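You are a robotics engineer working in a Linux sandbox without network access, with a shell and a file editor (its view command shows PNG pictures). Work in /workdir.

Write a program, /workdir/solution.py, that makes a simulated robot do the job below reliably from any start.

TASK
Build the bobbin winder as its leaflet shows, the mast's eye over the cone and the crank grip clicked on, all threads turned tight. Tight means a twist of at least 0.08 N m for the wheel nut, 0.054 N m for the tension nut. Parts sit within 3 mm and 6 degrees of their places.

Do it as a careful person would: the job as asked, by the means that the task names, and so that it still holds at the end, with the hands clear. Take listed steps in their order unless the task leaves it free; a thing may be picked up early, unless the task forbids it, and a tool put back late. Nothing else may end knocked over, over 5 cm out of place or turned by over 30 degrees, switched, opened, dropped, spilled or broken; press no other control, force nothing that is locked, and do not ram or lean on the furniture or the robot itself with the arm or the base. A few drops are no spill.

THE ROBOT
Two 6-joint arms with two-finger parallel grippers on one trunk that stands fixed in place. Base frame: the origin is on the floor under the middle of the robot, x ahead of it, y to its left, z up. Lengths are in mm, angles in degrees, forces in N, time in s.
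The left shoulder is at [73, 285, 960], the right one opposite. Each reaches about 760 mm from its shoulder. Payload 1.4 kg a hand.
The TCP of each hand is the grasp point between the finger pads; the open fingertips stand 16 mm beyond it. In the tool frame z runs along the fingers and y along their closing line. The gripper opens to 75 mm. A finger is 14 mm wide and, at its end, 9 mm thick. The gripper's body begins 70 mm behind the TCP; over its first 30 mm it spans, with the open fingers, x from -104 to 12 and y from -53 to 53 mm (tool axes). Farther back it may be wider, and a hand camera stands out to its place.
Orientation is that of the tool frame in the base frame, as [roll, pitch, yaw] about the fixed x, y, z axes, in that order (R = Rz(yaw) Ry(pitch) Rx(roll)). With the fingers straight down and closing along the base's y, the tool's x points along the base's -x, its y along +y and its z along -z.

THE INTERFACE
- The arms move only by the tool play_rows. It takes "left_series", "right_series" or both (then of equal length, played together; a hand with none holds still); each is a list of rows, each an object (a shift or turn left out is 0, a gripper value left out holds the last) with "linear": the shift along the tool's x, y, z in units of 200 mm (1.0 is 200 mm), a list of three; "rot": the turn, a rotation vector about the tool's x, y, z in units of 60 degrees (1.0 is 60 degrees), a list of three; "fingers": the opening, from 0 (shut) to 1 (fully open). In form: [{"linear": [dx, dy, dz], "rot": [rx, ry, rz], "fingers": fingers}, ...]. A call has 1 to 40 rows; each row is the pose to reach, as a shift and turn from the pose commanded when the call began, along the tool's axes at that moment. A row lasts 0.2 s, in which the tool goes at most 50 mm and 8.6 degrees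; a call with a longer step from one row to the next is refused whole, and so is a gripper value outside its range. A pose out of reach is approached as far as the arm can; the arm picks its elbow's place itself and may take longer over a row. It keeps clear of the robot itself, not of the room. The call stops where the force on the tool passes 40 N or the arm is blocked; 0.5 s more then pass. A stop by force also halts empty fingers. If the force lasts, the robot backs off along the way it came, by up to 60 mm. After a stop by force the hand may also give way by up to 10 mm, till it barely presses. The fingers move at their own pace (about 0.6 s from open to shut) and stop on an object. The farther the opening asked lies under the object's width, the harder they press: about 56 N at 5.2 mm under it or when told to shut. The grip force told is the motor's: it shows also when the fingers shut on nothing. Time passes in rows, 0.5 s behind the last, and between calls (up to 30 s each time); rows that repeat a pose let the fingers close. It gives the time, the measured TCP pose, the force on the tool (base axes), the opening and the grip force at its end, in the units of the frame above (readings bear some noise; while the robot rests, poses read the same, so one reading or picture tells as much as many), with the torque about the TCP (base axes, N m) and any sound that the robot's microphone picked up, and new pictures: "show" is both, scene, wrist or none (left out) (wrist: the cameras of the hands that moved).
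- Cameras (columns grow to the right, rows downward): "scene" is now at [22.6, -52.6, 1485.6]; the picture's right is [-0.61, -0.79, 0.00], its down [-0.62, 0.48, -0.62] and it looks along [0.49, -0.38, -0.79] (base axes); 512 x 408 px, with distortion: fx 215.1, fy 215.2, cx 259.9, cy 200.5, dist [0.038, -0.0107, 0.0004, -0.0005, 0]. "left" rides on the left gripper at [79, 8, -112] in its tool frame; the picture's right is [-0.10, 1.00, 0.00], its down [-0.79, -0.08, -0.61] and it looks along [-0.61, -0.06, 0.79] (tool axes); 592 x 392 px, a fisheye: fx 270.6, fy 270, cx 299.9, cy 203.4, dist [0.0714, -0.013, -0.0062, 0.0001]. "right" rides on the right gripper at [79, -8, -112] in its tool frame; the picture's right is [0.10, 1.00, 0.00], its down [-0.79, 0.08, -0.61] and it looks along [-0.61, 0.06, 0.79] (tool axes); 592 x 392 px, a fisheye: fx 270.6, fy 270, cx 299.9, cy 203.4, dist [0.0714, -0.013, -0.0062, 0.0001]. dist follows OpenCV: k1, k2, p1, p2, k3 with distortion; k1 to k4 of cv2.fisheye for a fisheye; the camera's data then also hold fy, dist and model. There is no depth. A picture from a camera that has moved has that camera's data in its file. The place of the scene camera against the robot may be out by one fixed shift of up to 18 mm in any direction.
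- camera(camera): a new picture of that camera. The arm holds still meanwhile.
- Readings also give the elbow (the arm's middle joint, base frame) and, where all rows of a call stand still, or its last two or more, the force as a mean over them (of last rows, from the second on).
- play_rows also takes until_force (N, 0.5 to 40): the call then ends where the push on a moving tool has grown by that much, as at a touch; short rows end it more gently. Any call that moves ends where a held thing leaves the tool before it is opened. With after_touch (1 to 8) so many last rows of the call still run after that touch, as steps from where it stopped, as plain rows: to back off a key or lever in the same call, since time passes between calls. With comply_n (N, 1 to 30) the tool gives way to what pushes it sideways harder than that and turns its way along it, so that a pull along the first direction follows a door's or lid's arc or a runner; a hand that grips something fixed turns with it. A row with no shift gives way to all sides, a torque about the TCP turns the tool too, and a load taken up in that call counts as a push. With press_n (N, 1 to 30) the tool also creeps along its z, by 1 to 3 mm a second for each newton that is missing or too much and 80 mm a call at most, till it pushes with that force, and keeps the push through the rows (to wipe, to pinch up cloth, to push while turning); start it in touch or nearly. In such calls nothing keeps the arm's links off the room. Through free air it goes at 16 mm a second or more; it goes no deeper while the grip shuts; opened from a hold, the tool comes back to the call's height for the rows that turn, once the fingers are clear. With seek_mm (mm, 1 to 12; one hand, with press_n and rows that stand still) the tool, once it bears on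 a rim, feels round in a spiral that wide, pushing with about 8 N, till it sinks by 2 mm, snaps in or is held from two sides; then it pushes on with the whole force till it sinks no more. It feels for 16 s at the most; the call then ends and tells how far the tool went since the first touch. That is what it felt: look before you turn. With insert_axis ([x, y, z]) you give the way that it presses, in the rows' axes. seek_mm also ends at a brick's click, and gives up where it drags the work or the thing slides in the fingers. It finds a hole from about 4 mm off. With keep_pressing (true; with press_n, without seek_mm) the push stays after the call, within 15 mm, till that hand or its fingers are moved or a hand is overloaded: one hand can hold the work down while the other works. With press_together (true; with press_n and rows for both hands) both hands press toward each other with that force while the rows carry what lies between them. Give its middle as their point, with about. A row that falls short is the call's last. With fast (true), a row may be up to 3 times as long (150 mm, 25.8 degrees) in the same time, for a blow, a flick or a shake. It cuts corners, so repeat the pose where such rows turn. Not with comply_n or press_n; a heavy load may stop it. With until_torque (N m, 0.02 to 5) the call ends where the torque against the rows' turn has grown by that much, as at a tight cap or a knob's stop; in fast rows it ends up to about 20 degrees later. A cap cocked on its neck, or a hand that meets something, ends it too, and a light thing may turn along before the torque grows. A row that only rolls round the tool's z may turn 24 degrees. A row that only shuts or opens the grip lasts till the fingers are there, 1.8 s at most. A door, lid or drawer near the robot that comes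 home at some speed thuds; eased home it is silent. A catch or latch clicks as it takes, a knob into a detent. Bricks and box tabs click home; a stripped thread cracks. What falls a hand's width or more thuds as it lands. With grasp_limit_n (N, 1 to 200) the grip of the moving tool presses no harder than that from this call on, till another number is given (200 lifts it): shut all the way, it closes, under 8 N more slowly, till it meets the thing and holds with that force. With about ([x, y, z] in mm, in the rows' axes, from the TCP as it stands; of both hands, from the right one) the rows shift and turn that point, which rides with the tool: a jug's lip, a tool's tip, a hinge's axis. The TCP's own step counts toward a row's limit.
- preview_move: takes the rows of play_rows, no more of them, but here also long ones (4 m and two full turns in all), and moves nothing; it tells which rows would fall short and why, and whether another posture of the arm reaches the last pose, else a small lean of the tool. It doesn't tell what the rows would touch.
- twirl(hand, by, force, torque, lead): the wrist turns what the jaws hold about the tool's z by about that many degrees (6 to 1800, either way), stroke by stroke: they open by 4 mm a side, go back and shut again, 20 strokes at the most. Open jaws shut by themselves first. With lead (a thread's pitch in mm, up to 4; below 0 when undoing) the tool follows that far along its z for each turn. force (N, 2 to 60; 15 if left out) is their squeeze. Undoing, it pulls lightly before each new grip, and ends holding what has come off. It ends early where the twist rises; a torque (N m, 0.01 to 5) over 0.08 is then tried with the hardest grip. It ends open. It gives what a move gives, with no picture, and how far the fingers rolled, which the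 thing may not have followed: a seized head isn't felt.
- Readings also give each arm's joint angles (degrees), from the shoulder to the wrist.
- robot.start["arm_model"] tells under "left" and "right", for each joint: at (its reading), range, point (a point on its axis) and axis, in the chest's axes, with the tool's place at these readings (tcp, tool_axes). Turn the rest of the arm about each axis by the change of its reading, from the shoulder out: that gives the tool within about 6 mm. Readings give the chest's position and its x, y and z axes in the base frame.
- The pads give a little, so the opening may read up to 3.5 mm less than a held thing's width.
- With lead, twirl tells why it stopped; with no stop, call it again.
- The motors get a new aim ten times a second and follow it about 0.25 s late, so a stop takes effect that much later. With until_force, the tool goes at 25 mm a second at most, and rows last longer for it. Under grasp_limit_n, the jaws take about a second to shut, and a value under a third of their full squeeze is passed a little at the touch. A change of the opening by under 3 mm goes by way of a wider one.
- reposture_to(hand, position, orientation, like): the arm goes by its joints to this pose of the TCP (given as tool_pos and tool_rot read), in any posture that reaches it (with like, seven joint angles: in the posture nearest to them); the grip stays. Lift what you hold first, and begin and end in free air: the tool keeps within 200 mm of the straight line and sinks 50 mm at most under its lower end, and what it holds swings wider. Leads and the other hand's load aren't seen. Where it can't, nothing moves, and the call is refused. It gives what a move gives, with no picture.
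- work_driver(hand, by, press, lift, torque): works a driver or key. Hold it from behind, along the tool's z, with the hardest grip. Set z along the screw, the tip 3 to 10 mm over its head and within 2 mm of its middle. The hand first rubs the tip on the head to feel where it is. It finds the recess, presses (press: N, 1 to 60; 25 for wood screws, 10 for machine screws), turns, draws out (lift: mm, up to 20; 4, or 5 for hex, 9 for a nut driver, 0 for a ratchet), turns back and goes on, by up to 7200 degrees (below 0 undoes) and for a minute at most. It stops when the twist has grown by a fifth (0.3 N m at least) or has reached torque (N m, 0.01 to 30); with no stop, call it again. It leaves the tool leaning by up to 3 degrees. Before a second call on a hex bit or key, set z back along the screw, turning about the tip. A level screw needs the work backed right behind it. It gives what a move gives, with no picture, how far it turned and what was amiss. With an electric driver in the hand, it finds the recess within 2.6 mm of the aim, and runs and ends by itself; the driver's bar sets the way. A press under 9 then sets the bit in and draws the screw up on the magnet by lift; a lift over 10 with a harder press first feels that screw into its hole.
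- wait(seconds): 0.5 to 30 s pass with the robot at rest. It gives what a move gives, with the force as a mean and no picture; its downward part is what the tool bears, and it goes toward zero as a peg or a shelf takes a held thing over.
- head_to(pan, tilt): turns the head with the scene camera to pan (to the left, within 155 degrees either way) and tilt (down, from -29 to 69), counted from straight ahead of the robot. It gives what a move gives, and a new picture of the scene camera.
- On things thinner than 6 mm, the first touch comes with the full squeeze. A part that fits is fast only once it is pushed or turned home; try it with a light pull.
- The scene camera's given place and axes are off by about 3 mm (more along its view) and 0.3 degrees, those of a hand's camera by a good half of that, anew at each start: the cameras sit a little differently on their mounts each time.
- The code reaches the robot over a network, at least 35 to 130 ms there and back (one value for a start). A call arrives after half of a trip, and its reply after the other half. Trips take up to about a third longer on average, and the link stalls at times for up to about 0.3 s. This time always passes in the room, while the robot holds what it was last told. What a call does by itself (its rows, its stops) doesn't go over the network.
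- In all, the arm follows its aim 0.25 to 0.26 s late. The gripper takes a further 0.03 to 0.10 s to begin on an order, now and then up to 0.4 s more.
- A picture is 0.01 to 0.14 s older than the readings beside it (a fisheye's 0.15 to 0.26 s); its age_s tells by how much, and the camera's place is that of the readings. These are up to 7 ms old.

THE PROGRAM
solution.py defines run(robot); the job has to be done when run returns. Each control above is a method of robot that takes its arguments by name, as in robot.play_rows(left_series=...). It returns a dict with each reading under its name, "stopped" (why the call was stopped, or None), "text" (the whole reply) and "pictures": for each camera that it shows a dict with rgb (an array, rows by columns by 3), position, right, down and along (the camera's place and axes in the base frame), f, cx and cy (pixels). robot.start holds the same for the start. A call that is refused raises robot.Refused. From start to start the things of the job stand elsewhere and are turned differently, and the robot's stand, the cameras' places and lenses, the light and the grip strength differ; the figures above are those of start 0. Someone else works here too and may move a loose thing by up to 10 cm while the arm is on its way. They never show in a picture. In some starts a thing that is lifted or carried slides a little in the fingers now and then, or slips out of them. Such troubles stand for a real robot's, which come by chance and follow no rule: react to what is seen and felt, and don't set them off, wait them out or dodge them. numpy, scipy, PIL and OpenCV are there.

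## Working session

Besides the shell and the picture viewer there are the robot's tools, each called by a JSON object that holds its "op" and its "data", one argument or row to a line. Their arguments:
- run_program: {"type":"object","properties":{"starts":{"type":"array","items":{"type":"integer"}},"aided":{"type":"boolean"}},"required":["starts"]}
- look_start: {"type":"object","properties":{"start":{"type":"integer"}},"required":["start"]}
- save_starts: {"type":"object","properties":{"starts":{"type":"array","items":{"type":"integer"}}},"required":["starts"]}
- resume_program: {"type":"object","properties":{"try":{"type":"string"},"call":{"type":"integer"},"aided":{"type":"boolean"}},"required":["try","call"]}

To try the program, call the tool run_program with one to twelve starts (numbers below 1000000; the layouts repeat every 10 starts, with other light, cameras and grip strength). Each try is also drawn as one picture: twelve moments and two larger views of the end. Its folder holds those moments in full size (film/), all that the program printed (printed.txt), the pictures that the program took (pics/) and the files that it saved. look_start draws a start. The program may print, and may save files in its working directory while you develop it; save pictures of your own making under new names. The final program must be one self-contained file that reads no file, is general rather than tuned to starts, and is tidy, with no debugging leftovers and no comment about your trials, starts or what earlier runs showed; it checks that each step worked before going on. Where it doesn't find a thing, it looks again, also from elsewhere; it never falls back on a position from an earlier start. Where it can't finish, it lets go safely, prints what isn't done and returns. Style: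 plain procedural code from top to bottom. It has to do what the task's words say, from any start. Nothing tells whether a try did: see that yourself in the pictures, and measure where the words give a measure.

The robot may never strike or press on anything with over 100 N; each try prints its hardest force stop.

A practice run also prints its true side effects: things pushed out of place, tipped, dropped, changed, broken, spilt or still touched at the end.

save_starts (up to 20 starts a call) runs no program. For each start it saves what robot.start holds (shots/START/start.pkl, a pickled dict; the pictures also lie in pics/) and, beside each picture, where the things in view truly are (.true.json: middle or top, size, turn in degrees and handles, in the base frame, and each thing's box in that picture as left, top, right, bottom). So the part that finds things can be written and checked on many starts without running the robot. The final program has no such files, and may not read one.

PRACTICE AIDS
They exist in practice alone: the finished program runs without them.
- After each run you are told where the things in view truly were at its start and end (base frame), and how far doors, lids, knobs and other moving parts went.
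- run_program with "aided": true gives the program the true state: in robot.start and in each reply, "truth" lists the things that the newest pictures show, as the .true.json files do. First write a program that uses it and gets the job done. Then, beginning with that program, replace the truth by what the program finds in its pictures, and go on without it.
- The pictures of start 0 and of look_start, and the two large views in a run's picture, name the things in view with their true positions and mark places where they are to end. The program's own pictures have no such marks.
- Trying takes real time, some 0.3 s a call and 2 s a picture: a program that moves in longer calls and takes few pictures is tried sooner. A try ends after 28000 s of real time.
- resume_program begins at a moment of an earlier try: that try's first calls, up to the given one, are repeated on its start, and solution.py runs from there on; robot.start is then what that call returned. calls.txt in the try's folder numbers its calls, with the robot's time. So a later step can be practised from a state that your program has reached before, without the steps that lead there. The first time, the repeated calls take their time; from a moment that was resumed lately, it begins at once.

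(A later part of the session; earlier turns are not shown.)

```bash
cd /workdir && cat src/c_arm.py
```

```text
# ------------------------------------------------------------------ the arms

# Joints, in degrees: azimuth, shoulder, elbow, wrist pitch, wrist yaw and roll.
JOINT_LOW = np.array([-120, -80, 28, -84, -83, -113.0])
JOINT_HIGH = np.array([120, 110, 160, 84, 83, 113.0])
UPPER_ARM, FOREARM, FOREARM_CRANK, WRIST = 264.0, 252.24, 13.76, 74.0
FLANGE_TO_TCP = shift(-44, 0, -166.3) @ turn("y", 180)
SAG = np.array([0, 0.25, -0.14, 0.3, 1.1, 0])       # degrees per 100 mm of the hand's lever

# An arm's faults: offsets of its six joints, the turn and shift of its camera, the lean of its foot.
USUAL_FAULT = np.array([0, -1.7, 1.5, -1.4, 0, 0, 0, 0, 0, 0, 0, 0, 0, -0.5])
FAULT_SPREAD = np.array([0.9, 1.2, 0.9, 1.5, 1.8, 2.2, 0.25, 0.25, 0.25, 1.6, 1.6, 2.2, 0.8, 1.0])
AS_READ = np.zeros(14)


def other(hand):
    return HANDS[hand == "left"]


def shoulder(hand):
    return np.array([60.0, 300.0 if hand == "left" else -300.0, 960.0])


def root(hand, fault):
    fault = job.arms[hand].fault if fault is None else fault
    return shift(*shoulder(hand)) @ turn("x", fault[..., 12]) @ turn("y", fault[..., 13])


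def links(hand, q, fault=None):
    """The frames of the six joints and, last, of the tool."""
    q = np.moveaxis(np.asarray(q, float), -1, 0)
    frames = [root(hand, fault) @ turn("z", q[0])]
    for offset, axis, angle in (((20, 0, 0), "y", q[1]), ((0, 0, UPPER_ARM), "y", q[2] - 90),
                                ((245, 0, 60), "y", q[3] - 90), ((0, 0, -WRIST), "x", q[4]), ((0, 0, 0), "z", q[5])):
        frames.append(frames[-1] @ shift(*offset) @ turn(axis, angle))
    return frames + [frames[-1] @ FLANGE_TO_TCP]


def tool_at(hand, q, fault=None):
    return links(hand, q, fault)[-1]


def joints_for(hand, T, fault=None):
    """The angles of the links that put the tool at T, or stretch toward it."""
    flange = inv(root(hand, fault)) @ T @ inv(FLANGE_TO_TCP)
    centre = flange[..., :3, 3]
    azimuth = heading(centre)
    M = turn("z", -azimuth) @ flange
    pitch = np.arctan2(M[..., 0, 2], M[..., 2, 2])
    out = np.hypot(centre[..., 0], centre[..., 1]) + WRIST * np.sin(pitch) - 20
    high = centre[..., 2] + WRIST * np.cos(pitch)
    bend = np.arccos(np.clip((out ** 2 + high ** 2 - UPPER_ARM ** 2 - FOREARM ** 2) / (2 * UPPER_ARM * FOREARM), -1, 1))
    upper = np.degrees(np.arctan2(out, high) - np.arctan2(FOREARM * np.sin(bend), UPPER_ARM + FOREARM * np.cos(bend)))
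    elbow = np.degrees(bend) + FOREARM_CRANK
    return np.stack([azimuth, upper, elbow, np.degrees(pitch) - upper - elbow + 180,
                     -np.degrees(np.arcsin(np.clip(M[..., 1, 2], -1, 1))), heading(M[..., 1, 1::-1])], -1)


def jacobian(hand, q, point):
    """How far a point of the tool moves for one degree of each joint (6 x 3)."""
    frames = links(hand, q)
    place = (frames[-1] @ np.r_[point, 1])[..., :3]
    return np.radians(np.stack([np.cross(F[..., :3, axis], place - F[..., :3, 3])
                                for F, axis in zip(frames, (2, 1, 1, 1, 0, 2))], -2))


def levers(hand, q):
    """The lever of the hand's weight about each joint, in units of 100 mm."""
    return -np.degrees(jacobian(hand, q, (-44, 0, -130))[..., 2]) / 100


def bend(hand, q, play=0.0, fault=None):
    """How far the links truly lie from the joint readings."""
    fault = job.arms[hand].fault if fault is None else fault
    return fault[..., :6] + SAG * levers(hand, q) + np.r_[play, 0, 0, 0, 0, 0]


def tool(hand):
    """Where the tool truly is."""
    arm = job.arms[hand]
    return tool_at(hand, arm.q + bend(hand, arm.q, arm.play))


def room_in_joints(hand, q):
    """Degrees from these true joints to the nearest limit; negative where the pose is out of reach. A stretched elbow gains little."""
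    q = q - job.arms[hand].fault[:6]
    return np.minimum((q - JOINT_LOW) * (1, 1, 0.4, 1, 1, 1), JOINT_HIGH - q).min(-1)


def within_reach(q):
    """The nearest joints inside their limits; the shoulder and the wrist make up for an elbow that can't stretch so far."""
    stretch = np.maximum(JOINT_LOW[2] + 0.5 - q[..., 2:3], 0)
    return np.clip(q + stretch * (0, -0.5, 1, -0.5, 0, 0), JOINT_LOW + 0.3, JOINT_HIGH - 0.3)


def pointing(yaw, tilt):
    """The tool's orientation with the fingers down, tilted forward toward the direction yaw."""
    return turn("z", yaw) @ turn("y", 180 - np.asarray(tilt))


# ------------------------------------------------------------------ keeping clear

# Balls that fill the hand: x, y, z and radius in the tool frame; a finger's y counts from its pad.
FINGER_BALLS = np.array([(x, r, z, r) for z, r, xs in (
    (11.5, 4.5, (2.5, -2.5)), (5, 4.5, (2.5, -2.5)), (-1, 4.5, (2.5, -6, -14, -22, -30.5)), (-10, 4.5, (2.5, -8, -19, -30)),
    (-21, 7.5, (0.5, -15, -31, -46.5)), (-43, 11, (-2, -25, -48, -72)), (-58, 13, (-3, -31, -60, -88))) for x in xs])
FINGER_STEPS = [(-34, 3), (-52, -15), (-80, -35), (-97, -48)]      # x and z of the corners that stand out behind a fingertip
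HAND_BALLS = np.array([(x, y, -86, 18) for x in (-89, -61, -33, -4) for y in (-38, -13, 13, 38)]
                      + [(-44, 0, -122, 48), (-44, 0, -166, 45), (25, 0, -130, 12), (55, 0, -126, 14), (87, 0, -120, 26)])


def part_balls(shape):
    balls = []
    for s in shape:
        z = np.linspace(s.z[0], s.z[-1], int((s.z[-1] - s.z[0]) / 8) + 2)
        r = np.interp(z, s.z, s.r) + s.half.max()
        for height, radius in zip(z, r):
            angles = np.radians(np.arange(0, 360, 30 if radius > 15 else 90 if radius > 6 else 360))
            ball = min(radius, 6)
            rim = (radius - ball) * np.column_stack([np.cos(angles), np.sin(angles), 0 * angles]) + height * UP
            balls.append(np.column_stack([apply(s.T, rim), np.full(len(rim), ball)]))
    return np.vstack(balls)


def hand_balls(width, load=None):
    """The balls of a hand at this opening, with a load (shape, pose in the hand) if given."""
    finger = FINGER_BALLS + [0, width / 2, 0, 0]
    balls = [finger, finger * [1, -1, 1, 1], HAND_BALLS]
    return np.vstack(balls + ([part_balls(placed(*load))] if load else []))


def arm_balls(hand, q, in_hand):
    """Middles (pose, ball, 3) and radii of the balls that fill an arm at these true joints."""
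    frames = links(hand, q)
    elbow, wrist = frames[2][..., None, :3, 3], frames[3][..., None, :3, 3]
    forearm = elbow + np.linspace(0, 1, 6)[:, None] * (wrist - elbow)
    motor = apply(frames[3], [(50, 0, -WRIST)])
    return (np.concatenate([apply(frames[-1], in_hand[:, :3]), forearm, motor], -2),
            np.r_[in_hand[:, 3], np.full(6, 55), 48])


def load_of(hand):
    part = job.arms[hand].holds
    return (part.shape, part.in_hand) if part else None


def slabs_of(solids):
    """Rounded slabs (inverse pose, half sides, corner radius, half height, padding) that fill these padded solids."""
    return [(inv(s.T @ shift(0, 0, (s.z[i] + s.z[i + 1]) / 2)), s.half, max(s.r[i:i + 2]), (s.z[i + 1] - s.z[i]) / 2, pad)
            for s, pad in solids for i in range(len(s.z) - 1) if s.z[i + 1] - s.z[i] > 0.5]


def ball_slabs(middles, radii):
    return [(shift(*-middle), np.zeros(2), 0, 0, radius) for middle, radius in zip(middles, radii)]


def obstacles(hand=None, skip=(), room=True, parked=False):
    """The slabs of the room, the things that aren't held or skipped and, given a hand, the other arm."""
    solids = job.room + job.unknown if room else []
    for thing in job.things:
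        if thing.T is not None and not any(thing is t for t in list(skip) + [arm.holds for arm in job.arms.values()]):
            solids += [(s, 0.0) for s in placed(thing.shape, thing.T)]
    slabs = slabs_of(solids)
    if hand:
        hand = other(hand)
        middles, radii = arm_balls(hand, joints_for(hand, parking(hand) if parked else tool(hand)), hand_balls(75, load_of(hand)))
        slabs += ball_slabs(middles, radii + np.where(radii > 15, 12, 3))
    return slabs


def clearance(middles, radii, slabs, enough=40.0):
    """For each pose and each slab, the least gap between the pose's balls and that slab, up to enough."""
    flat, count = middles.reshape(-1, 3), len(radii)
    gaps, radii = np.full((len(slabs), len(flat) // count), enough), np.resize(radii, len(flat))
    low, high = (flat - radii[:, None]).min(0) - enough, (flat + radii[:, None]).max(0) + enough
    for least, (back, half, corner, tall, pad) in zip(gaps, slabs):
        centre = -back[:3, 3] @ back[:3, :3]
        extent = abs(back[:3, :3].T) @ np.r_[half + corner, tall] + pad
        if np.any(centre - extent > high) or np.any(centre + extent < low):
            continue
        near = np.flatnonzero(abs(flat[:, 2] - centre[2]) < extent[2] + radii + enough)
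        local = abs(apply(back, flat[near]))
        side = local[:, :2] - half
        out = np.hypot(*np.maximum(side, 0).T) + np.minimum(np.maximum(*side.T), 0) - corner
        over = local[:, 2] - tall
        gap = np.hypot(np.maximum(out, 0), np.maximum(over, 0)) + np.minimum(np.maximum(out, over), 0)
        np.minimum.at(least, near // count, gap - pad - radii[near])
    return gaps.T.reshape(middles.shape[:-2] + (len(slabs),))


def gaps_at(hand, tools, width, slabs, load=None):
    """The arm's gaps to the slabs at each of these tool poses; -99 where it can't reach."""
    q = joints_for(hand, tools)
    reached = room_in_joints(hand, q) > 0
    gaps = np.full(reached.shape + (len(slabs),), -99.0)
    if reached.any():
        gaps[reached] = clearance(*arm_balls(hand, q[reached], hand_balls(width, load)), slabs)
    return gaps


def find_path(hand, goal, width):
    """True joints from here to goal, through as few free points as it takes, or None."""
    start, slabs = joints_for(hand, tool(hand)), obstacles(hand)
    balls = hand_balls(max(width, job.arms[hand].width), load_of(hand))
    ends, radii = arm_balls(hand, np.array([start, goal]), balls)
    end_gaps = clearance(ends, radii, slabs)

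    def free(a, b, margin):
        middles, _ = arm_balls(hand, np.linspace(a, b, int(abs(b - a).max() / 1.5) + 2), balls)
        away = norm(middles[:, None, 0] - ends[:, 0], axis=-1)[..., None]
        return np.all(clearance(middles, radii, slabs) > np.minimum((end_gaps + margin / 180 * away).min(1) - 2, margin))

    if free(start, goal, 22):
        return [start, goal]
    for count, margin, raised in ((1, 22, False), (2, 22, True), (2, 22, False), (2, 12, True), (2, 12, False), (3, 8, False)):
        share = np.sort(job.rng.uniform(0, 1, (150, count, 1)), 1)
        scatter = job.rng.uniform(0.3, 1.6, (150, 1, 1)) * job.rng.normal([0, -12, 3, 0, 0, 0], [7, 10, 12, 14, 7, 12], (150, count, 6))
        ways = start + share * (goal - start) + scatter
        if raised:
            ways = joints_for(hand, pose(place=job.rng.normal([-15, 0, 90], [35, 35, 40], (150, 2, 3))) @ tool_at(hand, [start, goal]))
        ways = np.clip(ways, JOINT_LOW + 5, JOINT_HIGH - 5)
        ways = ways[clearance(*arm_balls(hand, ways, balls), slabs).min((1, 2)) > margin]
        paths = sorted(([start, *way, goal] for way in ways), key=lambda p: norm(np.diff(p, axis=0), axis=1).sum())
        for path in paths[:40]:
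            if all(free(a, b, margin) for a, b in zip(path, path[1:])):
                return path
    return None


# ------------------------------------------------------------------ moving

FRICTION = np.array([0.23, 0.36, 0.28, 0.22, 0.22, 0.2])       # degrees by which a link trails its aim
DROOP = np.array([0, 0, -0.1, 0, 0, 0])
STIFFNESS = np.array([1.4, 1.4, 1.4, 0.175, 0.175, 0.175])      # N m per degree
BACKLASH = 0.11


class Trouble(Exception):
    """A step did not go as planned."""


def reading(reply, hand):
    return pose(Rotation.from_euler("xyz", reply[hand + "_tool_rot"], degrees=True).as_matrix(), reply[hand + "_tool_pos"])


def note_aim(hand, T):
    """Notes that the robot's commanded pose has become T."""
    arm = job.arms[hand]
    arm.aim, arm.goal, arm.led, arm.way = T, tool(hand), arm.q, np.zeros(6)


def note_readings(reply):
    for hand, arm in job.arms.items():
        q = joints_for(hand, reading(reply, hand), AS_READ)
        if arm.q is not None:
            arm.play = np.clip(arm.play - (q - arm.q)[0], -BACKLASH, BACKLASH)
        arm.q, arm.width = q, reply[hand + "_grip_width"]
        if arm.aim is None or reply.get("stopped"):
            note_aim(hand, reading(reply, hand))
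    job.heard += [line for line in reply["text"].splitlines() if line.startswith("heard")]
    job.reply = reply
    return reply


def call(control, **arguments):
    try:
        return note_readings(getattr(job.robot, control)(**arguments))
    except job.robot.Refused as refusal:
        raise Trouble(f"{control} was refused: {refusal}") from refusal


def take_over(hand):
    """Commands the pose that the arm has reached. Rows count from the commanded pose, and a stop leaves that only roughly known."""
    reply = job.reply
    try:
        call("reposture_to", hand=hand, position=reply[hand + "_tool_pos"], orientation=reply[hand + "_tool_rot"],
             like=reply[hand + "_joint angles"])
    except Trouble:
        return
    note_aim(hand, reading(reply, hand))


def play(hand, aims, width=None, **options):
    """Plays one row for each set of joint aims; steps that are too long for a row are split."""
    arm, poses = job.arms[hand], []
    for T in tool_at(hand, within_reach(np.array(aims)), AS_READ):
        last = poses[-1] if poses else arm.aim
        step = step_of(inv(last) @ T)
        count = int(max(norm(step[:3]) / 8, norm(step[3:]) / 46)) + 1
        poses += [last @ motion(step * (i + 1) / count) for i in range(count)]
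    for first in range(0, len(poses), 40):
        steps = step_of(inv(arm.aim) @ np.array(poses[first:first + 40]))
        rows = [{"linear": (s[3:] / 200).tolist(), "rot": (s[:3] / 60).tolist()} for s in steps]
        if width is not None:
            for row in rows:
                row["fingers"] = float(np.clip(width / 75, 0, 1))
        arm.aim = poses[first:first + 40][-1]
        reply = call("play_rows", **{hand + "_series": rows}, **options)
        if "out of reach" in reply["text"] and not reply["stopped"]:
            note_aim(hand, reading(reply, hand))
            take_over(hand)
            reply = {**reply, "stopped": "a pose was out of reach"}
        if reply["stopped"]:
            break
    return reply


def yielding(hand, q, point, forces):
    """The degrees by which the joints give way to a force on a point of the tool."""
    return np.sum(np.degrees(jacobian(hand, q, point)) * forces[..., None, :], -1) / 1000 / STIFFNESS


def force_through(hand, true, width=None, **options):
    """Aims at these joints in turn, ahead of their friction, whatever the tool meets; it presses about 0.5 N per mm."""
    arm, aims = job.arms[hand], []
    carried = yielding(hand, true, arm.holds.in_hand[:3, 3], WEIGHTS.get(arm.holds.kind, 0.05) * UP) if arm.holds else 0 * true
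    for q, extra in zip(true - bend(hand, true - bend(hand, true)), carried):
        arm.way, arm.led = np.clip(arm.way + (q - arm.led) / 0.06, -1, 1), q
        aims.append(q + extra + DROOP + FRICTION * arm.way)
    arm.goal = tool_at(hand, true[-1])
    return play(hand, [*aims, aims[-1]], width, **options)


def follow(hand, true, width=None):
    """Leads the links through these angles in free air."""
    arm = job.arms[hand]
    reply = force_through(hand, true, width)
    if reply["stopped"]:
        raise Trouble(f"the {hand} arm was stopped: {reply['stopped']}")
    if norm((tool(hand) - arm.goal)[:3, 3]) > 22:
        take_over(hand)
        raise Trouble(f"something holds the {hand} arm back")


def line(hand, start, end, step):
    """Joints along the straight way between two tool poses, about step mm apart."""
    turning, moving = step_of(inv(start) @ end)[:3], end[:3, 3] - start[:3, 3]
    count = int(max(norm(moving) / step, norm(turning) / (0.25 * step + 1))) + 1
    share = np.arange(1, count + 1)[:, None] / count
    true = joints_for(hand, pose(place=share * moving) @ start @ motion(share * np.r_[turning, 0, 0, 0]))
    if not np.all(room_in_joints(hand, true) > -2.5):
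        raise Trouble(f"the {hand} arm can't reach that far")
    return true


def slide(hand, T, step=12.0, width=None):
    follow(hand, line(hand, tool(hand), T, step), width)


def way_down(hand, T, rise):
    """Joints that come straight down to T from rise mm above it, after each has taken up its friction."""
    true = joints_for(hand, shift(0, 0, np.linspace(rise, 0, int(rise / 1.5) + 2)) @ T)
    swerve = np.maximum(0.4 - abs(true[2] - true[0]), 0) * np.sign(true[-1] - true[0] + 0.01)
    true[:2] -= [swerve, swerve / 2]
    return np.vstack([line(hand, tool(hand), shift(0, 0, rise - 1) @ T, 8), true[:1], true])


def arrive(hand, T, within=1.3):
    aim = T
    for _ in range(3):
        follow(hand, way_down(hand, aim, 6))
        miss = (T - tool(hand))[:3, 3]
        if norm(miss) < within:
            return
        aim = shift(*np.clip(0.8 * miss, -1.5, 1.5)) @ aim


def press(hand, T, step=2.5):
    return force_through(hand, line(hand, job.arms[hand].goal, T, step))


def loaded(hand, tools, point, forces):
    """Joints to aim at, so that a point of the tool pushes with these forces when the tool is at these poses."""
    q = joints_for(hand, tools)
    return q + yielding(hand, q, point, forces)


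def push_down(hand, point, newtons):
    return force_through(hand, loaded(hand, tool(hand), point, -newtons * np.minimum(np.linspace(0.15, 1.3, 9), 1)[:, None] * UP))


def land(hand, T, point, newtons):
    """Comes down on the pose T, in which this point of the tool should touch something, and presses straight down."""
    near = way_down(hand, shift(0, 0, 1.5) @ T, 4)
    force_through(hand, np.vstack([near, near[[-1, -1]], loaded(hand, T, point, -newtons * np.array([0.3, 0.6, 1, 1, 1])[:, None] * UP)]))


def relax(hand):
    """Stops pressing."""
    arm = job.arms[hand]
    arm.goal, arm.led, arm.way = tool(hand), arm.q, np.zeros(6)
    play(hand, [arm.q + DROOP] * 2)


def go(hand, T, width=None):
    """Takes the tool to T on a free way."""
    take_over(hand)
    goal = joints_for(hand, T)
    path = find_path(hand, goal, width or 0) if room_in_joints(hand, goal) > -1.5 else None
    if path is None:
        raise Trouble(f"no free way for the {hand} arm")
    rows = []
    for a, b in zip(path, path[1:]):
        tools = tool_at(hand, np.linspace(a, b, 9))
        steps = step_of(inv(tools[:-1]) @ tools[1:])
        count = int(max(norm(steps[:, :3], axis=1).sum() / 5.5, norm(steps[:, 3:], axis=1).sum() / 26)) + 2
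        share = np.arange(1, count + 1) / count
        rows.append(a + (share - 0.09 * np.sin(2 * np.pi * share))[:, None] * (b - a))
    follow(hand, np.vstack(rows), width)


def grip(hand, width, force=200.0):
    """Sets the opening; the arm holds still."""
    rows = [{"fingers": float(np.clip(width / 75, 0, 1))}] * 2
    return call("play_rows", **{hand + "_series": rows}, grasp_limit_n=float(force))


def has_hold(hand):
    return job.arms[hand].width > 0.7


def parking(hand):
    return shift(*shoulder(hand) + [170, 0, 50]) @ pointing(0, 12)


def is_parked(hand):
    return norm(tool(hand)[:3, 3] - parking(hand)[:3, 3]) < 25


def park(hand):
    if not is_parked(hand):
        go(hand, parking(hand))


def travel(hand, T, width=None):
    """Takes the tool to T, once the other hand is out of the way."""
    park(other(hand))
    go(hand, T, width)
```

```bash
cd /workdir && cat src/d_see.py
```

```text
# ------------------------------------------------------------------ pictures

# Ridges of the +y finger that show in its hand's camera, from the pad outward.
FINGER_BACK = np.array([(5.9, 2.7, 14.7), (7.75, 6.4, -14.3), (8.4, 14.5, -35.3)])
FINGER_FRONT = np.array([(-6.4, 0, 14.7), (-17.1, 0, 2.7), (-34.6, 0, -24.3)])


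def camera_pose(picture):
    left, _, right = np.linalg.svd(np.column_stack([picture["right"], picture["down"], picture["along"]]))
    return pose(left @ right, picture["position"])


def project(view, points):
    """Pixels of points that are given in the camera's frame."""
    lens, k = view.lens, view.lens["dist"]
    x, y, z = np.moveaxis(points, -1, 0)
    r = np.hypot(x, y) + 1e-9
    if lens["model"] == "fisheye":
        angle = np.minimum(np.arctan2(r, z), 1.5)
        scale = angle * np.polyval([*k[::-1], 1], angle ** 2) / r
        x, y = x * scale, y * scale
    else:
        x, y = x / np.maximum(z, r / 1.8), y / np.maximum(z, r / 1.8)
        q = x * x + y * y
        scale = np.polyval([k[4], k[1], k[0], 1], q)
        x, y = x * scale + 2 * k[2] * x * y + k[3] * (q + 2 * x * x), y * scale + k[2] * (q + 2 * y * y) + 2 * k[3] * x * y
    return np.stack([x * lens["f"] + lens["cx"], y * lens["fy"] + lens["cy"]], -1)


def pixels(view, points):
    return project(view, apply(inv(view.T), points))


def rays(view, uv):
    """Directions in the base frame of these pixels."""
    lens = view.lens
    matrix = np.array([[lens["f"], 0, lens["cx"]], [0, lens["fy"], lens["cy"]], [0, 0, 1]])
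    undistort = cv2.fisheye.undistortPoints if lens["model"] == "fisheye" else cv2.undistortPoints
    xy = undistort(np.array(uv, float).reshape(-1, 1, 2), matrix, np.array(lens["dist"], float))[:, 0]
    return unit(np.column_stack([xy, np.ones(len(xy))])) @ view.T[:3, :3].T


def at_height(view, uv, z):
    along = rays(view, uv)
    return view.T[:3, 3] + along * ((z - view.T[2, 3]) / np.minimum(along[:, 2:], -0.02))


def sample(image, uv, smooth=cv2.INTER_LINEAR):
    """The image's values at these pixels; zero outside it."""
    flat = np.reshape(uv, (-1, 2)).astype(np.float32)
    padded = np.resize(flat, (len(flat) // 1024 + 1, 1024, 2))
    values = cv2.remap(image, padded, None, smooth).reshape(-1, *image.shape[2:])
    return values[:len(flat)].reshape(np.shape(uv)[:-1] + image.shape[2:])


def shown(view, uv):
    return sample(view.open, uv, cv2.INTER_NEAREST) > 0


def mount(hand, fault=None):
    """The camera's pose in the tool frame."""
    arm = job.arms[hand]
    return arm.mount @ motion((arm.fault if fault is None else fault)[..., 6:12])


def eye_of(view, fault=None):
    return tool_at(view.hand, view.q + bend(view.hand, view.q, view.play, fault), fault) @ mount(view.hand, fault)


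def slopes_of(image):
    logs = cv2.GaussianBlur(np.log(image.astype(np.float32) + 20), (0, 0), 0.9)
    return cv2.Sobel(logs, -1, 1, 0) / 8, cv2.Sobel(logs, -1, 0, 1) / 8


def only_orange(view):
    """The view of how orange things are, in which light and shade make no edges."""
    r, _, b = np.moveaxis(view.rgb.astype(np.float32), 2, 0)
    image = np.dstack([60 + 250 * np.clip((r - b) / (r + b + 15), 0, 0.75), 150 + 0 * r, 150 + 0 * r])
    return Record(**{**vars(view), "rgb": image, "slopes": slopes_of(image)})


def view_of(picture, hand=None):
    """A picture with its camera's pose and a mask of the pixels that the hand leaves open."""
    lens = {key: picture[key] for key in ("f", "fy", "cx", "cy", "dist", "model")}
    view = Record(rgb=picture["rgb"], slopes=slopes_of(picture["rgb"]), lens=lens, hand=hand, T=camera_pose(picture), maps={}, lines=None)
    view.open = np.zeros(view.rgb.shape[:2], np.uint8)
    view.open[3:-3, 3:-3] = 1
    if hand:
        arm = job.arms[hand]
        view.q, view.play, view.width = arm.q, arm.play, arm.width
        view.T = eye_of(view)
        rows, columns = np.indices(view.open.shape)
        view.open[np.hypot(columns - lens["cx"], rows - lens["cy"]) > 300] = 0
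        hidden = np.zeros_like(view.open)
        hidden[272:, 125:475] = 1
        outline = np.vstack([[(6, 0, 15)], FINGER_BACK, [(8, 23, -48), (8, 26, -66), (-20, 20, -75), (-60, 0, -62)], FINGER_FRONT[::-1]])
        for side in (1, -1):
            finger = (outline + [0, arm.width / 2, 0]) * [1, side, 1]
            cv2.fillPoly(hidden, [project(view, apply(inv(mount(hand)), finger)).round().astype(np.int32)], 1)
        view.open[cv2.dilate(hidden, np.ones((5, 5), np.uint8)) > 0] = 0
    return view


def look(hand):
    return view_of(job.robot.camera(camera=hand)["pictures"][hand], hand)


# ------------------------------------------------------------------ outlines

def circuit(s, gap):
    """Centres and outward directions of points round a solid."""
    a, b = s.half
    count = max(4, int(np.pi / 2 * s.r.max() / gap)) if s.r.max() > 1 else 1
    corners = np.array([(a, b), (-a, b), (-a, -b), (a, -b), (a, b)])
    centres, angles = [], []
    for k in range(4):
        straight = int(np.ceil(norm(corners[k + 1] - corners[k]) / gap))
        share = np.r_[np.zeros(count), (np.arange(straight) + 0.5) / max(straight, 1)]
        centres.append(corners[k] + share[:, None] * (corners[k + 1] - corners[k]))
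        angles.append((k + np.r_[(np.arange(count) + 0.5) / count, np.ones(straight)]) * np.pi / 2)
    centres, angles = np.vstack(centres), np.concatenate(angles)
    return np.column_stack([centres, 0 * angles]), np.column_stack([np.cos(angles), np.sin(angles), 0 * angles])


def solid_edges(s, eye, gap):
    """Rows of place, tangent, outward direction and weight (1 for the outline, 0.5 for a ridge)."""
    eye = apply(inv(s.T), eye)
    centres, out = circuit(s, gap)
    r, z = np.r_[s.bore, s.r, s.bore, s.bore], np.r_[s.z[0], s.z, s.z[-1], s.z[0]]
    dr, dz = np.diff(r), np.diff(z)
    length = np.hypot(dr, dz) + 1e-9
    nr, nz = dz / length, -dr / length
    facing = nr[:, None] * (np.sum((eye - centres) * out, 1) - r[:-1, None]) + nz[:, None] * (eye[2] - z[:-1, None])
    rows = []
    for i in range(1, len(r) - (1 if s.bore else 2)):
        below, above = facing[i - 1] > 0, facing[i] > 0
        if dr[i - 1] * dz[i] - dz[i - 1] * dr[i] > 0:
            sharp = nr[i - 1] * nr[i] + nz[i - 1] * nz[i] < 0.75
            rows.append(np.column_stack([centres + r[i] * out + z[i] * UP, np.cross(UP, out),
                                         unit((nr[i - 1] + nr[i]) * out + (nz[i - 1] + nz[i]) * UP),
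                                         np.where(below != above, 1, 0.5)])[(below != above) | (below & sharp)])
    corner = abs(out[:, :2]).min(1) > 1e-6
    for i in np.flatnonzero(dz[:len(r) - 3] > 1.5):
        before, after = np.roll(facing[i], 1), np.roll(facing[i], -1)
        lines = [(out[k], centres[k], 0.5) for k in np.flatnonzero(corner & (before > 0) & (after > 0) & (r[i] < 1))]
        for k in np.flatnonzero((facing[i] > 0) != (after > 0)):
            share, j = facing[i, k] / (facing[i, k] - after[k]), (k + 1) % len(out)
            lines.append((unit(out[k] + share * (out[j] - out[k])), centres[k if corner[k] else j], 1))
        for side, centre, weight in lines:
            count = int(length[i] / gap) + 1
            along = (np.arange(count)[:, None] + 0.5) / count
            rest = np.r_[unit(dr[i] * side + dz[i] * UP), nr[i] * side + nz[i] * UP, weight]
            rows.append(np.column_stack([centre + (r[i] + along * dr[i]) * side + (z[i] + along * dz[i]) * UP, np.tile(rest, (count, 1))]))
    E = np.vstack(rows)
    return np.column_stack([apply(s.T, E[:, :3]), E[:, 3:6] @ s.T[:3, :3].T, E[:, 6:9] @ s.T[:3, :3].T, E[:, 9]])


def hides(s, points, eye, grow=0.0):
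    """Which points the solid hides from the eye."""
    back = inv(s.T)
    points = apply(back, points)
    way = apply(back, eye) - points
    way[abs(way) < 1e-6] = 1e-6
    wide = s.half + s.r.max() + grow
    a, b = (np.r_[-wide, s.z[0] - grow] - points) / way, (np.r_[wide, s.z[-1] + grow] - points) / way
    enter, leave = np.maximum(np.minimum(a, b).max(1), 0), np.minimum(np.maximum(a, b).min(1), 1)
    hit = leave > enter
    if hit.any():
        share = enter[hit, None] + (leave - enter)[hit, None] * (np.arange(24) + 0.5) / 24
        inside = points[hit, None] + share[..., None] * way[hit, None]
        radius = norm(np.maximum(abs(inside[..., :2]) - s.half, 0), axis=-1)
        hit[hit] = ((radius < np.interp(inside[..., 2], s.z, s.r) + grow) & (radius >= s.bore - grow)).any(1)
    return hit


def outline(view, shape, T, cover=()):
    """The edges of a shape at T that neither it nor the solids in cover hide, in the shape's frame."""
    eye = apply(inv(T), view.T[:3, 3])
    gap = np.clip(norm(eye) / 130, 1, 3)
    E = np.vstack([solid_edges(s, eye, gap * (2.5 if s.half.max() > 20 else 1)) for s in shape if s.shows])
    for s in shape:
        E = E[~hides(s, E[:, :3] + 0.3 * E[:, 6:9] + 0.3 * unit(eye - E[:, :3]), eye)]
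    for s in cover:
        E = E[~hides(s, apply(T, E[:, :3] + 2.5 * unit(eye - E[:, :3])), view.T[:3, 3], 0.8)]
    return E


def in_picture(view, E, T):
    """Pixels and outward normals of edge points."""
    seen = inv(view.T) @ T
    uv, ahead, outside = project(view, apply(seen, E[:, :3] + 0.1 * np.array([0 * E[:, :3], E[:, 3:6], E[:, 6:9]])))
    normal = unit(ahead - uv)[:, ::-1] * [1, -1]
    return uv, normal * np.where(np.sum(normal * (outside - uv), 1) < 0, -1, 1)[:, None]


def nearest_edges(image, uv, normal, reach):
    """Distance along each normal to the likeliest edge in the picture, and that edge's contrast."""
    offsets = np.arange(-reach - 1, reach + 1.01, 0.5)
    colours = sample(image, uv[:, None] + offsets[:, None] * normal[:, None], cv2.INTER_CUBIC)
    slope = norm(colours[:, 2:] - colours[:, :-2], axis=2)
    contrast = (slope / (colours[:, 1:-1].mean(2) + 25))[:, 1:-1]
    contrast = contrast * ((slope[:, 1:-1] >= slope[:, :-2]) & (slope[:, 1:-1] > slope[:, 2:]))
    best = np.argmax(np.clip(contrast, 0, 0.15) ** 0.5 * np.exp(-0.5 * (offsets[2:-2] / (0.6 * reach)) ** 2), 1)
    i = np.arange(len(uv))
    a, b, c = slope[i, best], slope[i, best + 1], slope[i, best + 2]
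    return offsets[best + 2] + 0.25 * np.clip((a - c) / np.minimum(a - 2 * b + c, -1e-6), -1, 1), contrast[i, best]


def fit_edges(view, edges_at, T, spread, reaches, expected=None):
    """Fits edges to the picture from the pose T on. spread is the doubt about the expected pose.

    Gives the pose, what the picture tells about it (info), the share of edges that were met
    (score) and their number.
    """
    image, expected, grown = view.rgb.astype(np.float32), T if expected is None else expected, 0.0
    prior = np.zeros((7, 7))
    prior[:6, :6], prior[6, 6] = inv(spread) if np.ndim(spread) == 2 else np.diag(1 / np.square(spread)), 1 / 0.3 ** 2
    for reach in reaches:
        E, uv, normal = edges_at(T)
        if len(E) < 8:
            return Record(T=expected, info=np.zeros((6, 6)), score=0.0, count=0, view=view)
        offset, contrast = nearest_edges(image, uv, normal, reach)
        offset = offset - grown
        met = np.clip(contrast / 0.06, 0, 1) ** 2 / (1 + (offset / (0.3 * reach + 0.2)) ** 2) ** 2
        moved = project(view, apply(inv(view.T) @ T, E[:, :3] + 0.05 * np.eye(3)[:, None]))
        slopes = np.sum((moved - uv) * normal, -1).T / 0.05
        J = np.column_stack([np.radians(np.cross(E[:, :3], slopes)), slopes, np.ones(len(E))])
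        weight = met * E[:, 9] / (0.45 * reach) ** 2
        info = J.T @ (J * weight[:, None])
        step = np.linalg.solve(info + prior, J.T @ (weight * offset) - prior @ np.r_[step_of(inv(expected) @ T), grown])
        T, grown = T @ motion(step[:6]), grown + step[6]
    info = info[:6, :6] - np.outer(info[6, :6], info[6, :6]) / (info[6, 6] + prior[6, 6])
    return Record(T=T, info=info, score=np.average(met, weights=E[:, 9]), count=len(E), view=view)


def visible_edges(view, shape, T, cover):
    E = outline(view, shape, T, cover)
    uv, normal = in_picture(view, E, T)
    keep = shown(view, uv)
    return E[keep], uv[keep], normal[keep]


def outline_strength(view, shape, T, poses, cover):
    """How strongly the picture shows the outline that the shape has at T, when it is moved to each of these poses."""
    E, _, normal = visible_edges(view, shape, T, cover)
    if len(E) <= 8:
        return np.zeros(len(poses))
    some = slice(None, None, len(E) // 110 + 1)
    places = pixels(view, apply(poses, E[some, :3]))
    across = sample(view.slopes[0], places) * normal[some, :1] + sample(view.slopes[1], places) * normal[some, 1:]
    return (np.minimum(norm(across, axis=-1), 0.1) * shown(view, places)) @ E[some, 9] / E[some, 9].sum()


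def fit(view, shape, T, spread, search=0.0, cover=(), guesses=(np.eye(4),)):
    """Fits a shape that is expected at T. Each guess about it is first shifted by up to search mm on the level."""
    starts, distance = [(0, T)], norm(T[:3, 3] - view.T[:3, 3])
    reaches = (7, 5, 4, 3, 3, 2, 2) if len(guesses) > 1 else (4, 3, 3, 2, 2)
    if shape is SHAPES["cone"] and norm((T - view.T)[:2, 3]) > 0.35 * distance:
        view, shape, reaches = only_orange(view), WINDING, (9, 6, 4, 3, 2, 2)
    if search:
        grid = np.arange(0, search + 0.1, distance / 200)
        grid = np.r_[-grid[:0:-1], grid]
        shifts = np.stack(np.meshgrid(grid, grid, [0]), -1).reshape(-1, 3)
        for start in T @ np.array(guesses):
            scores = outline_strength(view, shape, start, pose(place=shifts) @ start, cover)
            scores *= 1 - 0.2 * (norm(shifts, axis=1) / search) ** 2
            for _ in range(max(3 // len(guesses), 1) if scores.any() else 0):
                best = shifts[np.argmax(scores)]
                starts.append((scores.max(), shift(*best) @ start))
                scores[norm(shifts - best, axis=1) < distance / 70] = 0
    starts.sort(key=lambda start: -start[0])
    return max((fit_edges(view, lambda at: visible_edges(view, shape, at, cover), start, spread, reaches, T)
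                for rating, start in starts[:4] if rating >= 0.8 * starts[0][0]), key=lambda found: found.score)


def leaning(views, shape, T, most, cover):
    """The pose T, leaned about its foot by up to most degrees to where the pictures show the shape best."""
    tips = np.stack(np.meshgrid(*[np.linspace(-1, 1, 25)] * 2), -1).reshape(-1, 2)
    tips = tips[norm(tips, axis=1) <= 1]
    poses = T @ motion(np.pad(most * tips, ((0, 0), (0, 4))))
    scores = sum(outline_strength(view, shape, T, poses, cover) for view in views)
    return poses[np.argmax((scores + 0.001) * (1 - 0.1 * norm(tips, axis=1)))]


def fit_fingers(view):
    rows = []
    for ridge, out in ((FINGER_BACK, (0, 1, 0)), (FINGER_FRONT, (-1, -1, 0))):
        for a, b in zip(ridge, ridge[1:]):
            points = a + np.linspace(0.08, 0.92, 12)[:, None] * (b - a) + [0, view.width / 2, 0]
            rows.append(np.column_stack([points, np.tile(np.r_[unit(b - a), out, 1], (12, 1))]))
    E = np.vstack(rows)
    E = np.vstack([E, E * [1, -1, 1, 1, -1, 1, 1, -1, 1, 1]])
    return fit_edges(view, lambda at: (E, *in_picture(view, E, at)), view.T @ inv(mount(view.hand)),
                     (0.3, 0.3, 0.3, 2, 2, 2), (8, 6, 4, 3, 2, 2))


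# ------------------------------------------------------------------ calibration

def remember(found, site=None):
    """Keeps a fit for the calibration: of a thing that stands at this site, or of the hand's own fingers."""
    view = found.view
    doubt = np.array([0.15, 0.15, 0.15, 0.6, 0.6, 0.6] if site else [0.1, 0.1, 0.1, 0.5, 0.5, 0.5])
    weight = found.info - found.info @ np.linalg.solve(found.info + np.diag(doubt ** -2), found.info)
    job.sightings.append(Record(hand=view.hand, q=view.q, play=view.play, seen=inv(view.T) @ found.T,
                                weight=weight, site=site, slopes=None))


def sighting_miss(s, fault):
    if s.site is None:
        return step_of(mount(s.hand, fault) @ s.seen)
    return step_of(inv(s.site.T) @ eye_of(s, fault) @ s.seen)


def calibrate():
    """Adjusts both arms' faults, and the sites, to all sightings."""
    sites, size = list({id(s.site): s.site for s in job.sightings if s.site}.values()), len(USUAL_FAULT)
    column = {id(site): 2 * size + 3 * i for i, site in enumerate(sites)}
    prior = np.r_[np.tile(FAULT_SPREAD, 2), np.full(3 * len(sites), 30.0)] ** -2
    for _ in range(3):
        info = np.diag(prior)
        pull = prior * np.concatenate([USUAL_FAULT - job.arms[hand].fault for hand in HANDS] + [np.zeros(3 * len(sites))])
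        for s in job.sightings:
            fault = job.arms[s.hand].fault
            miss = sighting_miss(s, fault)
            if s.slopes is None:
                s.slopes = (sighting_miss(s, fault + 0.01 * np.eye(size)) - miss).T / 0.01
            J, used = s.slopes, size * HANDS.index(s.hand) + np.arange(size)
            if s.site:
                J, used = np.column_stack([J, -np.eye(6)[:, 2:5]]), np.r_[used, column[id(s.site)] + np.arange(3)]
            weight = s.weight / (1 + miss @ s.weight @ miss / 20)
            info[np.ix_(used, used)] += J.T @ weight @ J
            pull[used] -= J.T @ weight @ miss
        step = np.linalg.solve(info, pull)
        for i, hand in enumerate(HANDS):
            job.arms[hand].fault = job.arms[hand].fault + step[size * i:size * (i + 1)]
        for site in sites:
            site.T = site.T @ motion(np.r_[0, 0, step[column[id(site)]:][:3], 0])
```

```bash
cd /workdir && cat src/e_room.py
```

```text
# ------------------------------------------------------------------ the room

LEAFLET_WIDTH, LEAFLET_LEAN = 416.0, 20.0
LEAFLET = [solid([(0.1, 0), (0.1, 312)], at=turn("y", LEAFLET_LEAN) @ shift(1.5, 0, 0), half=(1.5, LEAFLET_WIDTH / 2))]
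TRUNK = [(box((-250, -400, 800), (165, 400, 855)), 8.0)] + [
    (solid([(55, -110), (55, 40)], at=shift(*shoulder(hand))), 8.0) for hand in HANDS]


def flat_map(view, frame, xs, ys):
    """The picture laid on a grid in the frame's xy plane, as log colours; NaN where it shows nothing."""
    x, y = np.meshgrid(xs, ys, indexing="ij")
    uv = pixels(view, apply(frame, np.stack([x, y, 0 * x], -1)))
    return np.where(shown(view, uv)[..., None], np.log(sample(view.rgb, uv).astype(np.float32) + 10), np.nan)


def band(grey, rows, columns):
    """For each cell, the mean over a rectangle that is given relative to it."""
    mean = cv2.blur(grey, (columns[1] - columns[0], rows[1] - rows[0]))
    return np.roll(mean, (-(rows[0] + rows[1]) // 2, -(columns[0] + columns[1]) // 2), (0, 1))


def best_place(view, centre, yaws, reach, rate, z=0.0):
    """The level pose round centre that rate likes best; rate gets a grey map with cells of 4 mm."""
    grid, best = np.arange(-reach - 300, reach + 300, 4.0), (-np.inf, None)
    for yaw in yaws:
        frame = shift(centre[0], centre[1], TABLE) @ turn("z", yaw)
        grey = flat_map(view, frame @ shift(0, 0, z), grid, grid).mean(2)
        scores = rate(np.nan_to_num(grey, nan=np.nanmedian(grey)).astype(np.float32))[75:-75, 75:-75]
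        i, j = np.unravel_index(np.argmax(scores), scores.shape)
        if scores[i, j] > best[0]:
            best = scores[i, j], frame @ shift(grid[i + 75], grid[j + 75], 0)
    return best


def rate_base(grey):
    """A dark, even plate of 260 x 100 mm with something lighter on all sides."""
    inside = np.maximum.reduce([band(grey, (a, a + 15), (-10, 10)) for a in (-30, -15, 0, 15)])
    sides = [band(grey, (a, a + 28), c) for a in (-28, 0) for c in ((-19, -15), (15, 19))]
    sides += [band(grey, r, (-10, 10)) for r in ((-39, -35), (35, 39))]
    steps = np.minimum(np.array(sides) - inside, 0.5)
    return steps.mean(0) + steps.min(0)


def rate_leaflet(grey):
    """The light foot of the leaflet, with the darker table before it."""
    steps = [band(grey, (0, 3), (c, c + 26)) - band(grey, (-3, 0), (c, c + 26)) for c in range(-52, 52, 26)]
    return np.minimum(steps, 0.7).mean(0)


def rises(views, frame, xs, ys, axis):
    """Along one axis of a grid, how much lighter all pictures together get over four cells."""
    greys = [np.moveaxis(flat_map(view, frame, xs, ys).mean(2), axis, 0) for view in views]
    return np.pad(sum(np.clip(np.nan_to_num(grey[4:] - grey[:-4]), -0.4, 0.4).sum(1) for grey in greys), 2)


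def settle_leaflet(views, leaflet):
    """Moves the leaflet to where its light foot and its two sides show."""
    xs, ys, half = np.arange(-40, 30, 1.0), np.arange(-340, 340, 2.0), int(LEAFLET_WIDTH / 4)
    frames = leaflet @ turn("z", np.arange(-3, 3.1, 0.5))
    foot = np.array([rises(views, frame, xs, np.arange(-180, 181, 5.0), 0) for frame in frames])
    i, j = np.unravel_index(np.argmax(foot), foot.shape)
    leaflet = frames[i] @ shift(xs[j], 0, 0)
    sides = rises(views, leaflet @ turn("y", LEAFLET_LEAN - 90), np.arange(10, 150, 4.0), ys, 1)
    return leaflet @ shift(0, ys[half:][np.argmax(sides[:-2 * half] - sides[2 * half:])], 0)


def find_tape(view):
    """The bench's frame: on the rightmost yellow tape, with x along it and away from the robot."""
    ys, found = np.arange(-700, 500, 3.0), []
    for yaw in np.arange(-85, 85, 1.0):
        r, g, b = np.moveaxis(flat_map(view, turn("z", yaw) @ shift(0, 0, TABLE), np.arange(200, 900, 8.0), ys), 2, 0)
        yellow = np.nan_to_num(g - b - abs(r - g))
        ridge = np.clip(yellow - np.maximum(np.roll(yellow, 5, 1), np.roll(yellow, -5, 1)), -0.02, 0.25).mean(0)
        found += [(score, yaw, y) for score, y in zip(np.convolve(ridge, [0.25, 0.5, 0.25], "same"), ys) if score > 0.02]
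    score, yaw, y = max(found, default=(0, 0, 0))
    score, yaw, y = max([f for f in found if f[0] > 0.6 * score and f[2] < y - 300] or [(score, yaw, y)])
    return score, turn("z", yaw) @ shift(0, y, TABLE)


def find_bench(view):
    """The poses of the bench (level with the leaflet's foot), the leaflet and the base, or None."""
    tape_score, bench = find_tape(view)
    yaw = heading(bench[:3, 0])
    leaflet_score, leaflet = max((best_place(view, apply(bench, (x, -250, 0)), yaw + np.arange(-7, 8), 100, rate_leaflet)
                                  for x in (550, 700, 850)), key=lambda found: found[0])
    leaflet = settle_leaflet([view], leaflet)
    bench = bench @ shift((inv(bench) @ leaflet)[0, 3], 0, 0)
    _, base = best_place(view, apply(bench, (-170, -220, 0)), range(0, 180, 5), 140, rate_base, 15)
    base_score, base = best_place(view, base[:3, 3], heading(base[:3, 0]) + np.arange(-4, 5), 16, rate_base, 15)
    return (bench, leaflet, base) if tape_score > 0.04 and leaflet_score > 0.3 and base_score > 0.25 else None


def find_wall(views, bench):
    """How far right of the tape the table meets the side wall."""
    ys, steps = np.arange(-650, -550, 2.0), 0
    for view in views:
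        grey = flat_map(view, bench, np.arange(-380, 120, 5.0), ys).mean(2)
        steps = steps + np.clip(np.nan_to_num(np.roll(grey, 3, 1) - np.roll(grey, -3, 1)), -0.3, 0.3).sum(0)
    return -ys[4:-4][np.argmax(np.convolve(steps, np.ones(5), "same")[4:-4])]


def set_room(bench, leaflet, wall, doubt):
    """Notes the fixed obstacles, each with a padding for the doubt about its place."""
    job.bench, job.leaflet, job.wall = bench, leaflet, wall
    other_leaflet = [solid([(0.1, 0), (0.1, 312)], at=turn("y", LEAFLET_LEAN) @ shift(1.5, 380, 0), half=(1.5, 300))]
    job.room = [(box((-400, -1200, 700), (1500, 1200, TABLE)), 0.0), *TRUNK,
                (placed([box((-1500, -wall - 200, -100), (900, -wall, 900))], bench)[0], doubt),
                (placed(LEAFLET, leaflet)[0], doubt - 5), (placed(other_leaflet, bench)[0], 22.0)]


def sight_gaps(eyes, target, slabs):
    """How narrowly the line from each eye to the target passes the obstacles."""
    share = np.linspace(0.1, 0.88, 20)[:, None]
    return clearance(eyes[..., None, :] + share * (target - eyes[..., None, :]), np.zeros(20), slabs, 15.0).min(-1)


def viewpoints(hand, target, distances, parked=True, aside=60):
    """Free tool poses from which the hand's camera shows the target above the fingers."""
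    distance, tilt, yaw = (a.ravel() for a in np.meshgrid(distances, range(-30, 50, 10), range(-aside, aside + 1, 15)))
    middle = apply(job.arms[hand].mount, unit(np.array([0, -0.38, 1])) * distance[:, None])
    tools = shift(*target) @ pointing(heading(target - shoulder(hand)) + yaw, tilt) @ pose(place=-middle)
    tools = tools[gaps_at(hand, tools, 75, obstacles(hand, parked=parked), load_of(hand)).min(-1) > 25]
    return tools[sight_gaps((tools @ mount(hand))[:, :3, 3], target, slabs_of(TRUNK)) > 0] if len(tools) else tools


def rate_views(hand, target, distance, before, skip, steepness):
    """Viewpoints and their costs: best from this distance, this steeply, and not as in the pictures before."""
    tools = viewpoints(hand, target, distance * np.array([1, 1.2, 1.5, 1.9]))
    if not len(tools):
        return tools, np.zeros(0)
    eyes = (tools @ mount(hand))[:, :3, 3]
    away = unit(eyes - target)
    cost = norm(eyes - target, axis=1) / distance + 1.2 * abs(steepness - away[:, 2]) + (joints_for(hand, tools)[:, 5] / 130) ** 2
    cost += np.maximum(10 - sight_gaps(eyes, target, obstacles(skip=skip, room=False)), 0) / 8
    for view in before:
        cost += np.maximum(0.7 - norm(away - unit(view.T[:3, 3] - target), axis=1), 0) * 2
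    return tools, cost + job.rng.uniform(0, 0.15 * job.attempt, len(cost))


def look_at(target, distance, hands=HANDS, before=(), skip=(), steepness=1.0):
    """A picture of the target from the hand that sees it best."""
    options = [(cost + 0.15 * is_parked(hand), hand, T) for hand in hands
               for T, cost in zip(*rate_views(hand, target, distance, before, skip, steepness))]
    if not options:
        raise Trouble("no hand can look at that place")
    _, hand, T = min(options, key=lambda option: option[0])
    travel(hand, T, None if job.arms[hand].holds else 75)
    return look(hand)


def scan_bench():
    """Pictures that cover the bench between the leaflet, the wall and the other kit."""
    targets = [apply(job.bench, (x, y, 10)) for y, xs in zip(np.linspace(30, 110 - job.wall, 3), [(-130, -320), (-320, -130), (-70, -300)])
               for x in xs]
    return [look_at(target, 270) for target in targets]


def others(thing, near, reach=260):
    """The solids of the other things round a place."""
    return [s for t in job.things if t is not thing and t.T is not None and norm(where(t)[:2, 3] - near[:2]) < reach
            for s in placed(t.shape, where(t))]


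def sight_base(view, search=0.0, keep=True):
    """Fits the base in a picture, widening the search as needed, and keeps a good fit for the calibration."""
    base, cover = job.base, others(job.base, job.base.T[:3, 3])
    found = fit(view, base.shape, base.T, (0.6, 0.6, 0.6, 3, 3, 2), 0, cover)
    if search > 0 or found.score < 0.55 and found.count > 70:
        guesses = ([np.eye(4)] if not search else turn("z", np.arange(-24, 25, 3)) if search > 60 else
                   [turn("z", a) @ shift(0, 0, z) for a in (-6, -3, 0, 3, 6) for z in (-12, 0, 12)])
        again = fit(view, base.shape, base.T, (3, 3, 4, 30, 30, 12), search or 8, cover if search < 60 else (), guesses)
        found = again if again.score > found.score + 0.02 else found
    found.good = found.score > 0.5 and found.count > 70
    if found.good and keep:
        remember(found, base)
    return found


def where(thing):
    for hand, arm in job.arms.items():
        if arm.holds is thing:
            return tool(hand) @ thing.in_hand
    return thing.T


def calibrate_arm(hand):
    """Looks at the base from several sides; gives the pictures."""
    spots, views, been = viewpoints(hand, job.base.T[:3, 3], (230, 300, 380, 470)), [], []
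    if not len(spots):
        return views
    distance = norm(spots[:, :3, 3] - job.base.T[:3, 3], axis=1)
    distance, joints = distance + job.rng.uniform(0, 60 * job.attempt, len(spots)), joints_for(hand, spots)
    been.append(np.argmin(abs(distance - 220) + 3 * abs(joints[:, 5]) + abs(lean(spots) - 170)))
    for _ in range(5):
        been.append(np.argmax(norm(joints[:, None] - joints[been], axis=2).min(1) - 0.15 * distance))
    for spot in spots[been[:1] + sorted(been[1:], key=lambda i: joints[i, 5])]:
        travel(hand, spot, 75)
        view = look(hand)
        fingers = fit_fingers(view)
        if fingers.score > 0.45:
            remember(fingers)
        known = sum(s.hand == hand and s.site is job.base for s in job.sightings)
        if not any(s.site for s in job.sightings):
            job.base.T = max((job.base.T @ turn("z", a) for a in (0, 180)),
                             key=lambda T: fit(view, job.base.shape, T, (3, 3, 4, 30, 30, 10), 45).score)
        sight_base(view, 45 if known < 2 else 20)
        calibrate()
        views.append(view)
    return views


def new_thing(kind, T=None):
    thing = Record(kind=kind, shape=SHAPES[kind], T=T, doubt=None, seat=None, done=False, turning=None, missed=[])
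    job.things.append(thing)
    return thing


def wake(robot):
    """Takes over the robot's start readings and draws both arms back."""
    vars(job).clear()
    vars(job).update(robot=robot, things=[], sightings=[], heard=[], room=TRUNK, unknown=[], attempt=0, rng=np.random.default_rng(0), arms={
        hand: Record(q=None, aim=None, play=0.0, fault=USUAL_FAULT, holds=None) for hand in HANDS})
    note_readings(robot.start)
    for hand, arm in job.arms.items():
        arm.mount = inv(arm.aim) @ camera_pose(robot.start["pictures"][hand])
    for hand in HANDS:
        take_over(hand)
    for hand in HANDS:
        slide(hand, parking(hand), 25)


def survey_room():
    """Finds the bench and the base with the head camera, then calibrates both arms on the base."""
    first, job.things, job.sightings = job.robot.start["head pan, tilt"][0], [], []
    for pan, tilt in ((first, 55), (first - 20, 50), (first + 20, 50), (0, 45)):
        scene = view_of(call("head_to", pan=pan, tilt=tilt)["pictures"]["scene"])
        found = find_bench(scene)
        if found:
            break
    else:
        raise Trouble("the bench and the winder's base were not found")
    bench, leaflet, base = found
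    wall = find_wall([scene], bench)
    set_room(bench, leaflet, wall, 25.0)
    job.base, views = new_thing("base", base), []
    job.unknown = [(placed([box((-430, -wall, 0), (0, 150, 80))], bench)[0], 0.0)]
    for hand in sorted(HANDS, key=lambda h: norm(shoulder(h) - base[:3, 3])):
        views += calibrate_arm(hand)[:1]
    for view in scan_bench():
        sight_base(view, 20)
        views.append(view)
    calibrate()
    for view in views:
        view.T = eye_of(view)
    offset = shift(*(job.base.T - base)[:3, 3])
    set_room(offset @ bench, settle_leaflet(views, offset @ leaflet), find_wall(views, offset @ bench), 7.0)
    return views
```

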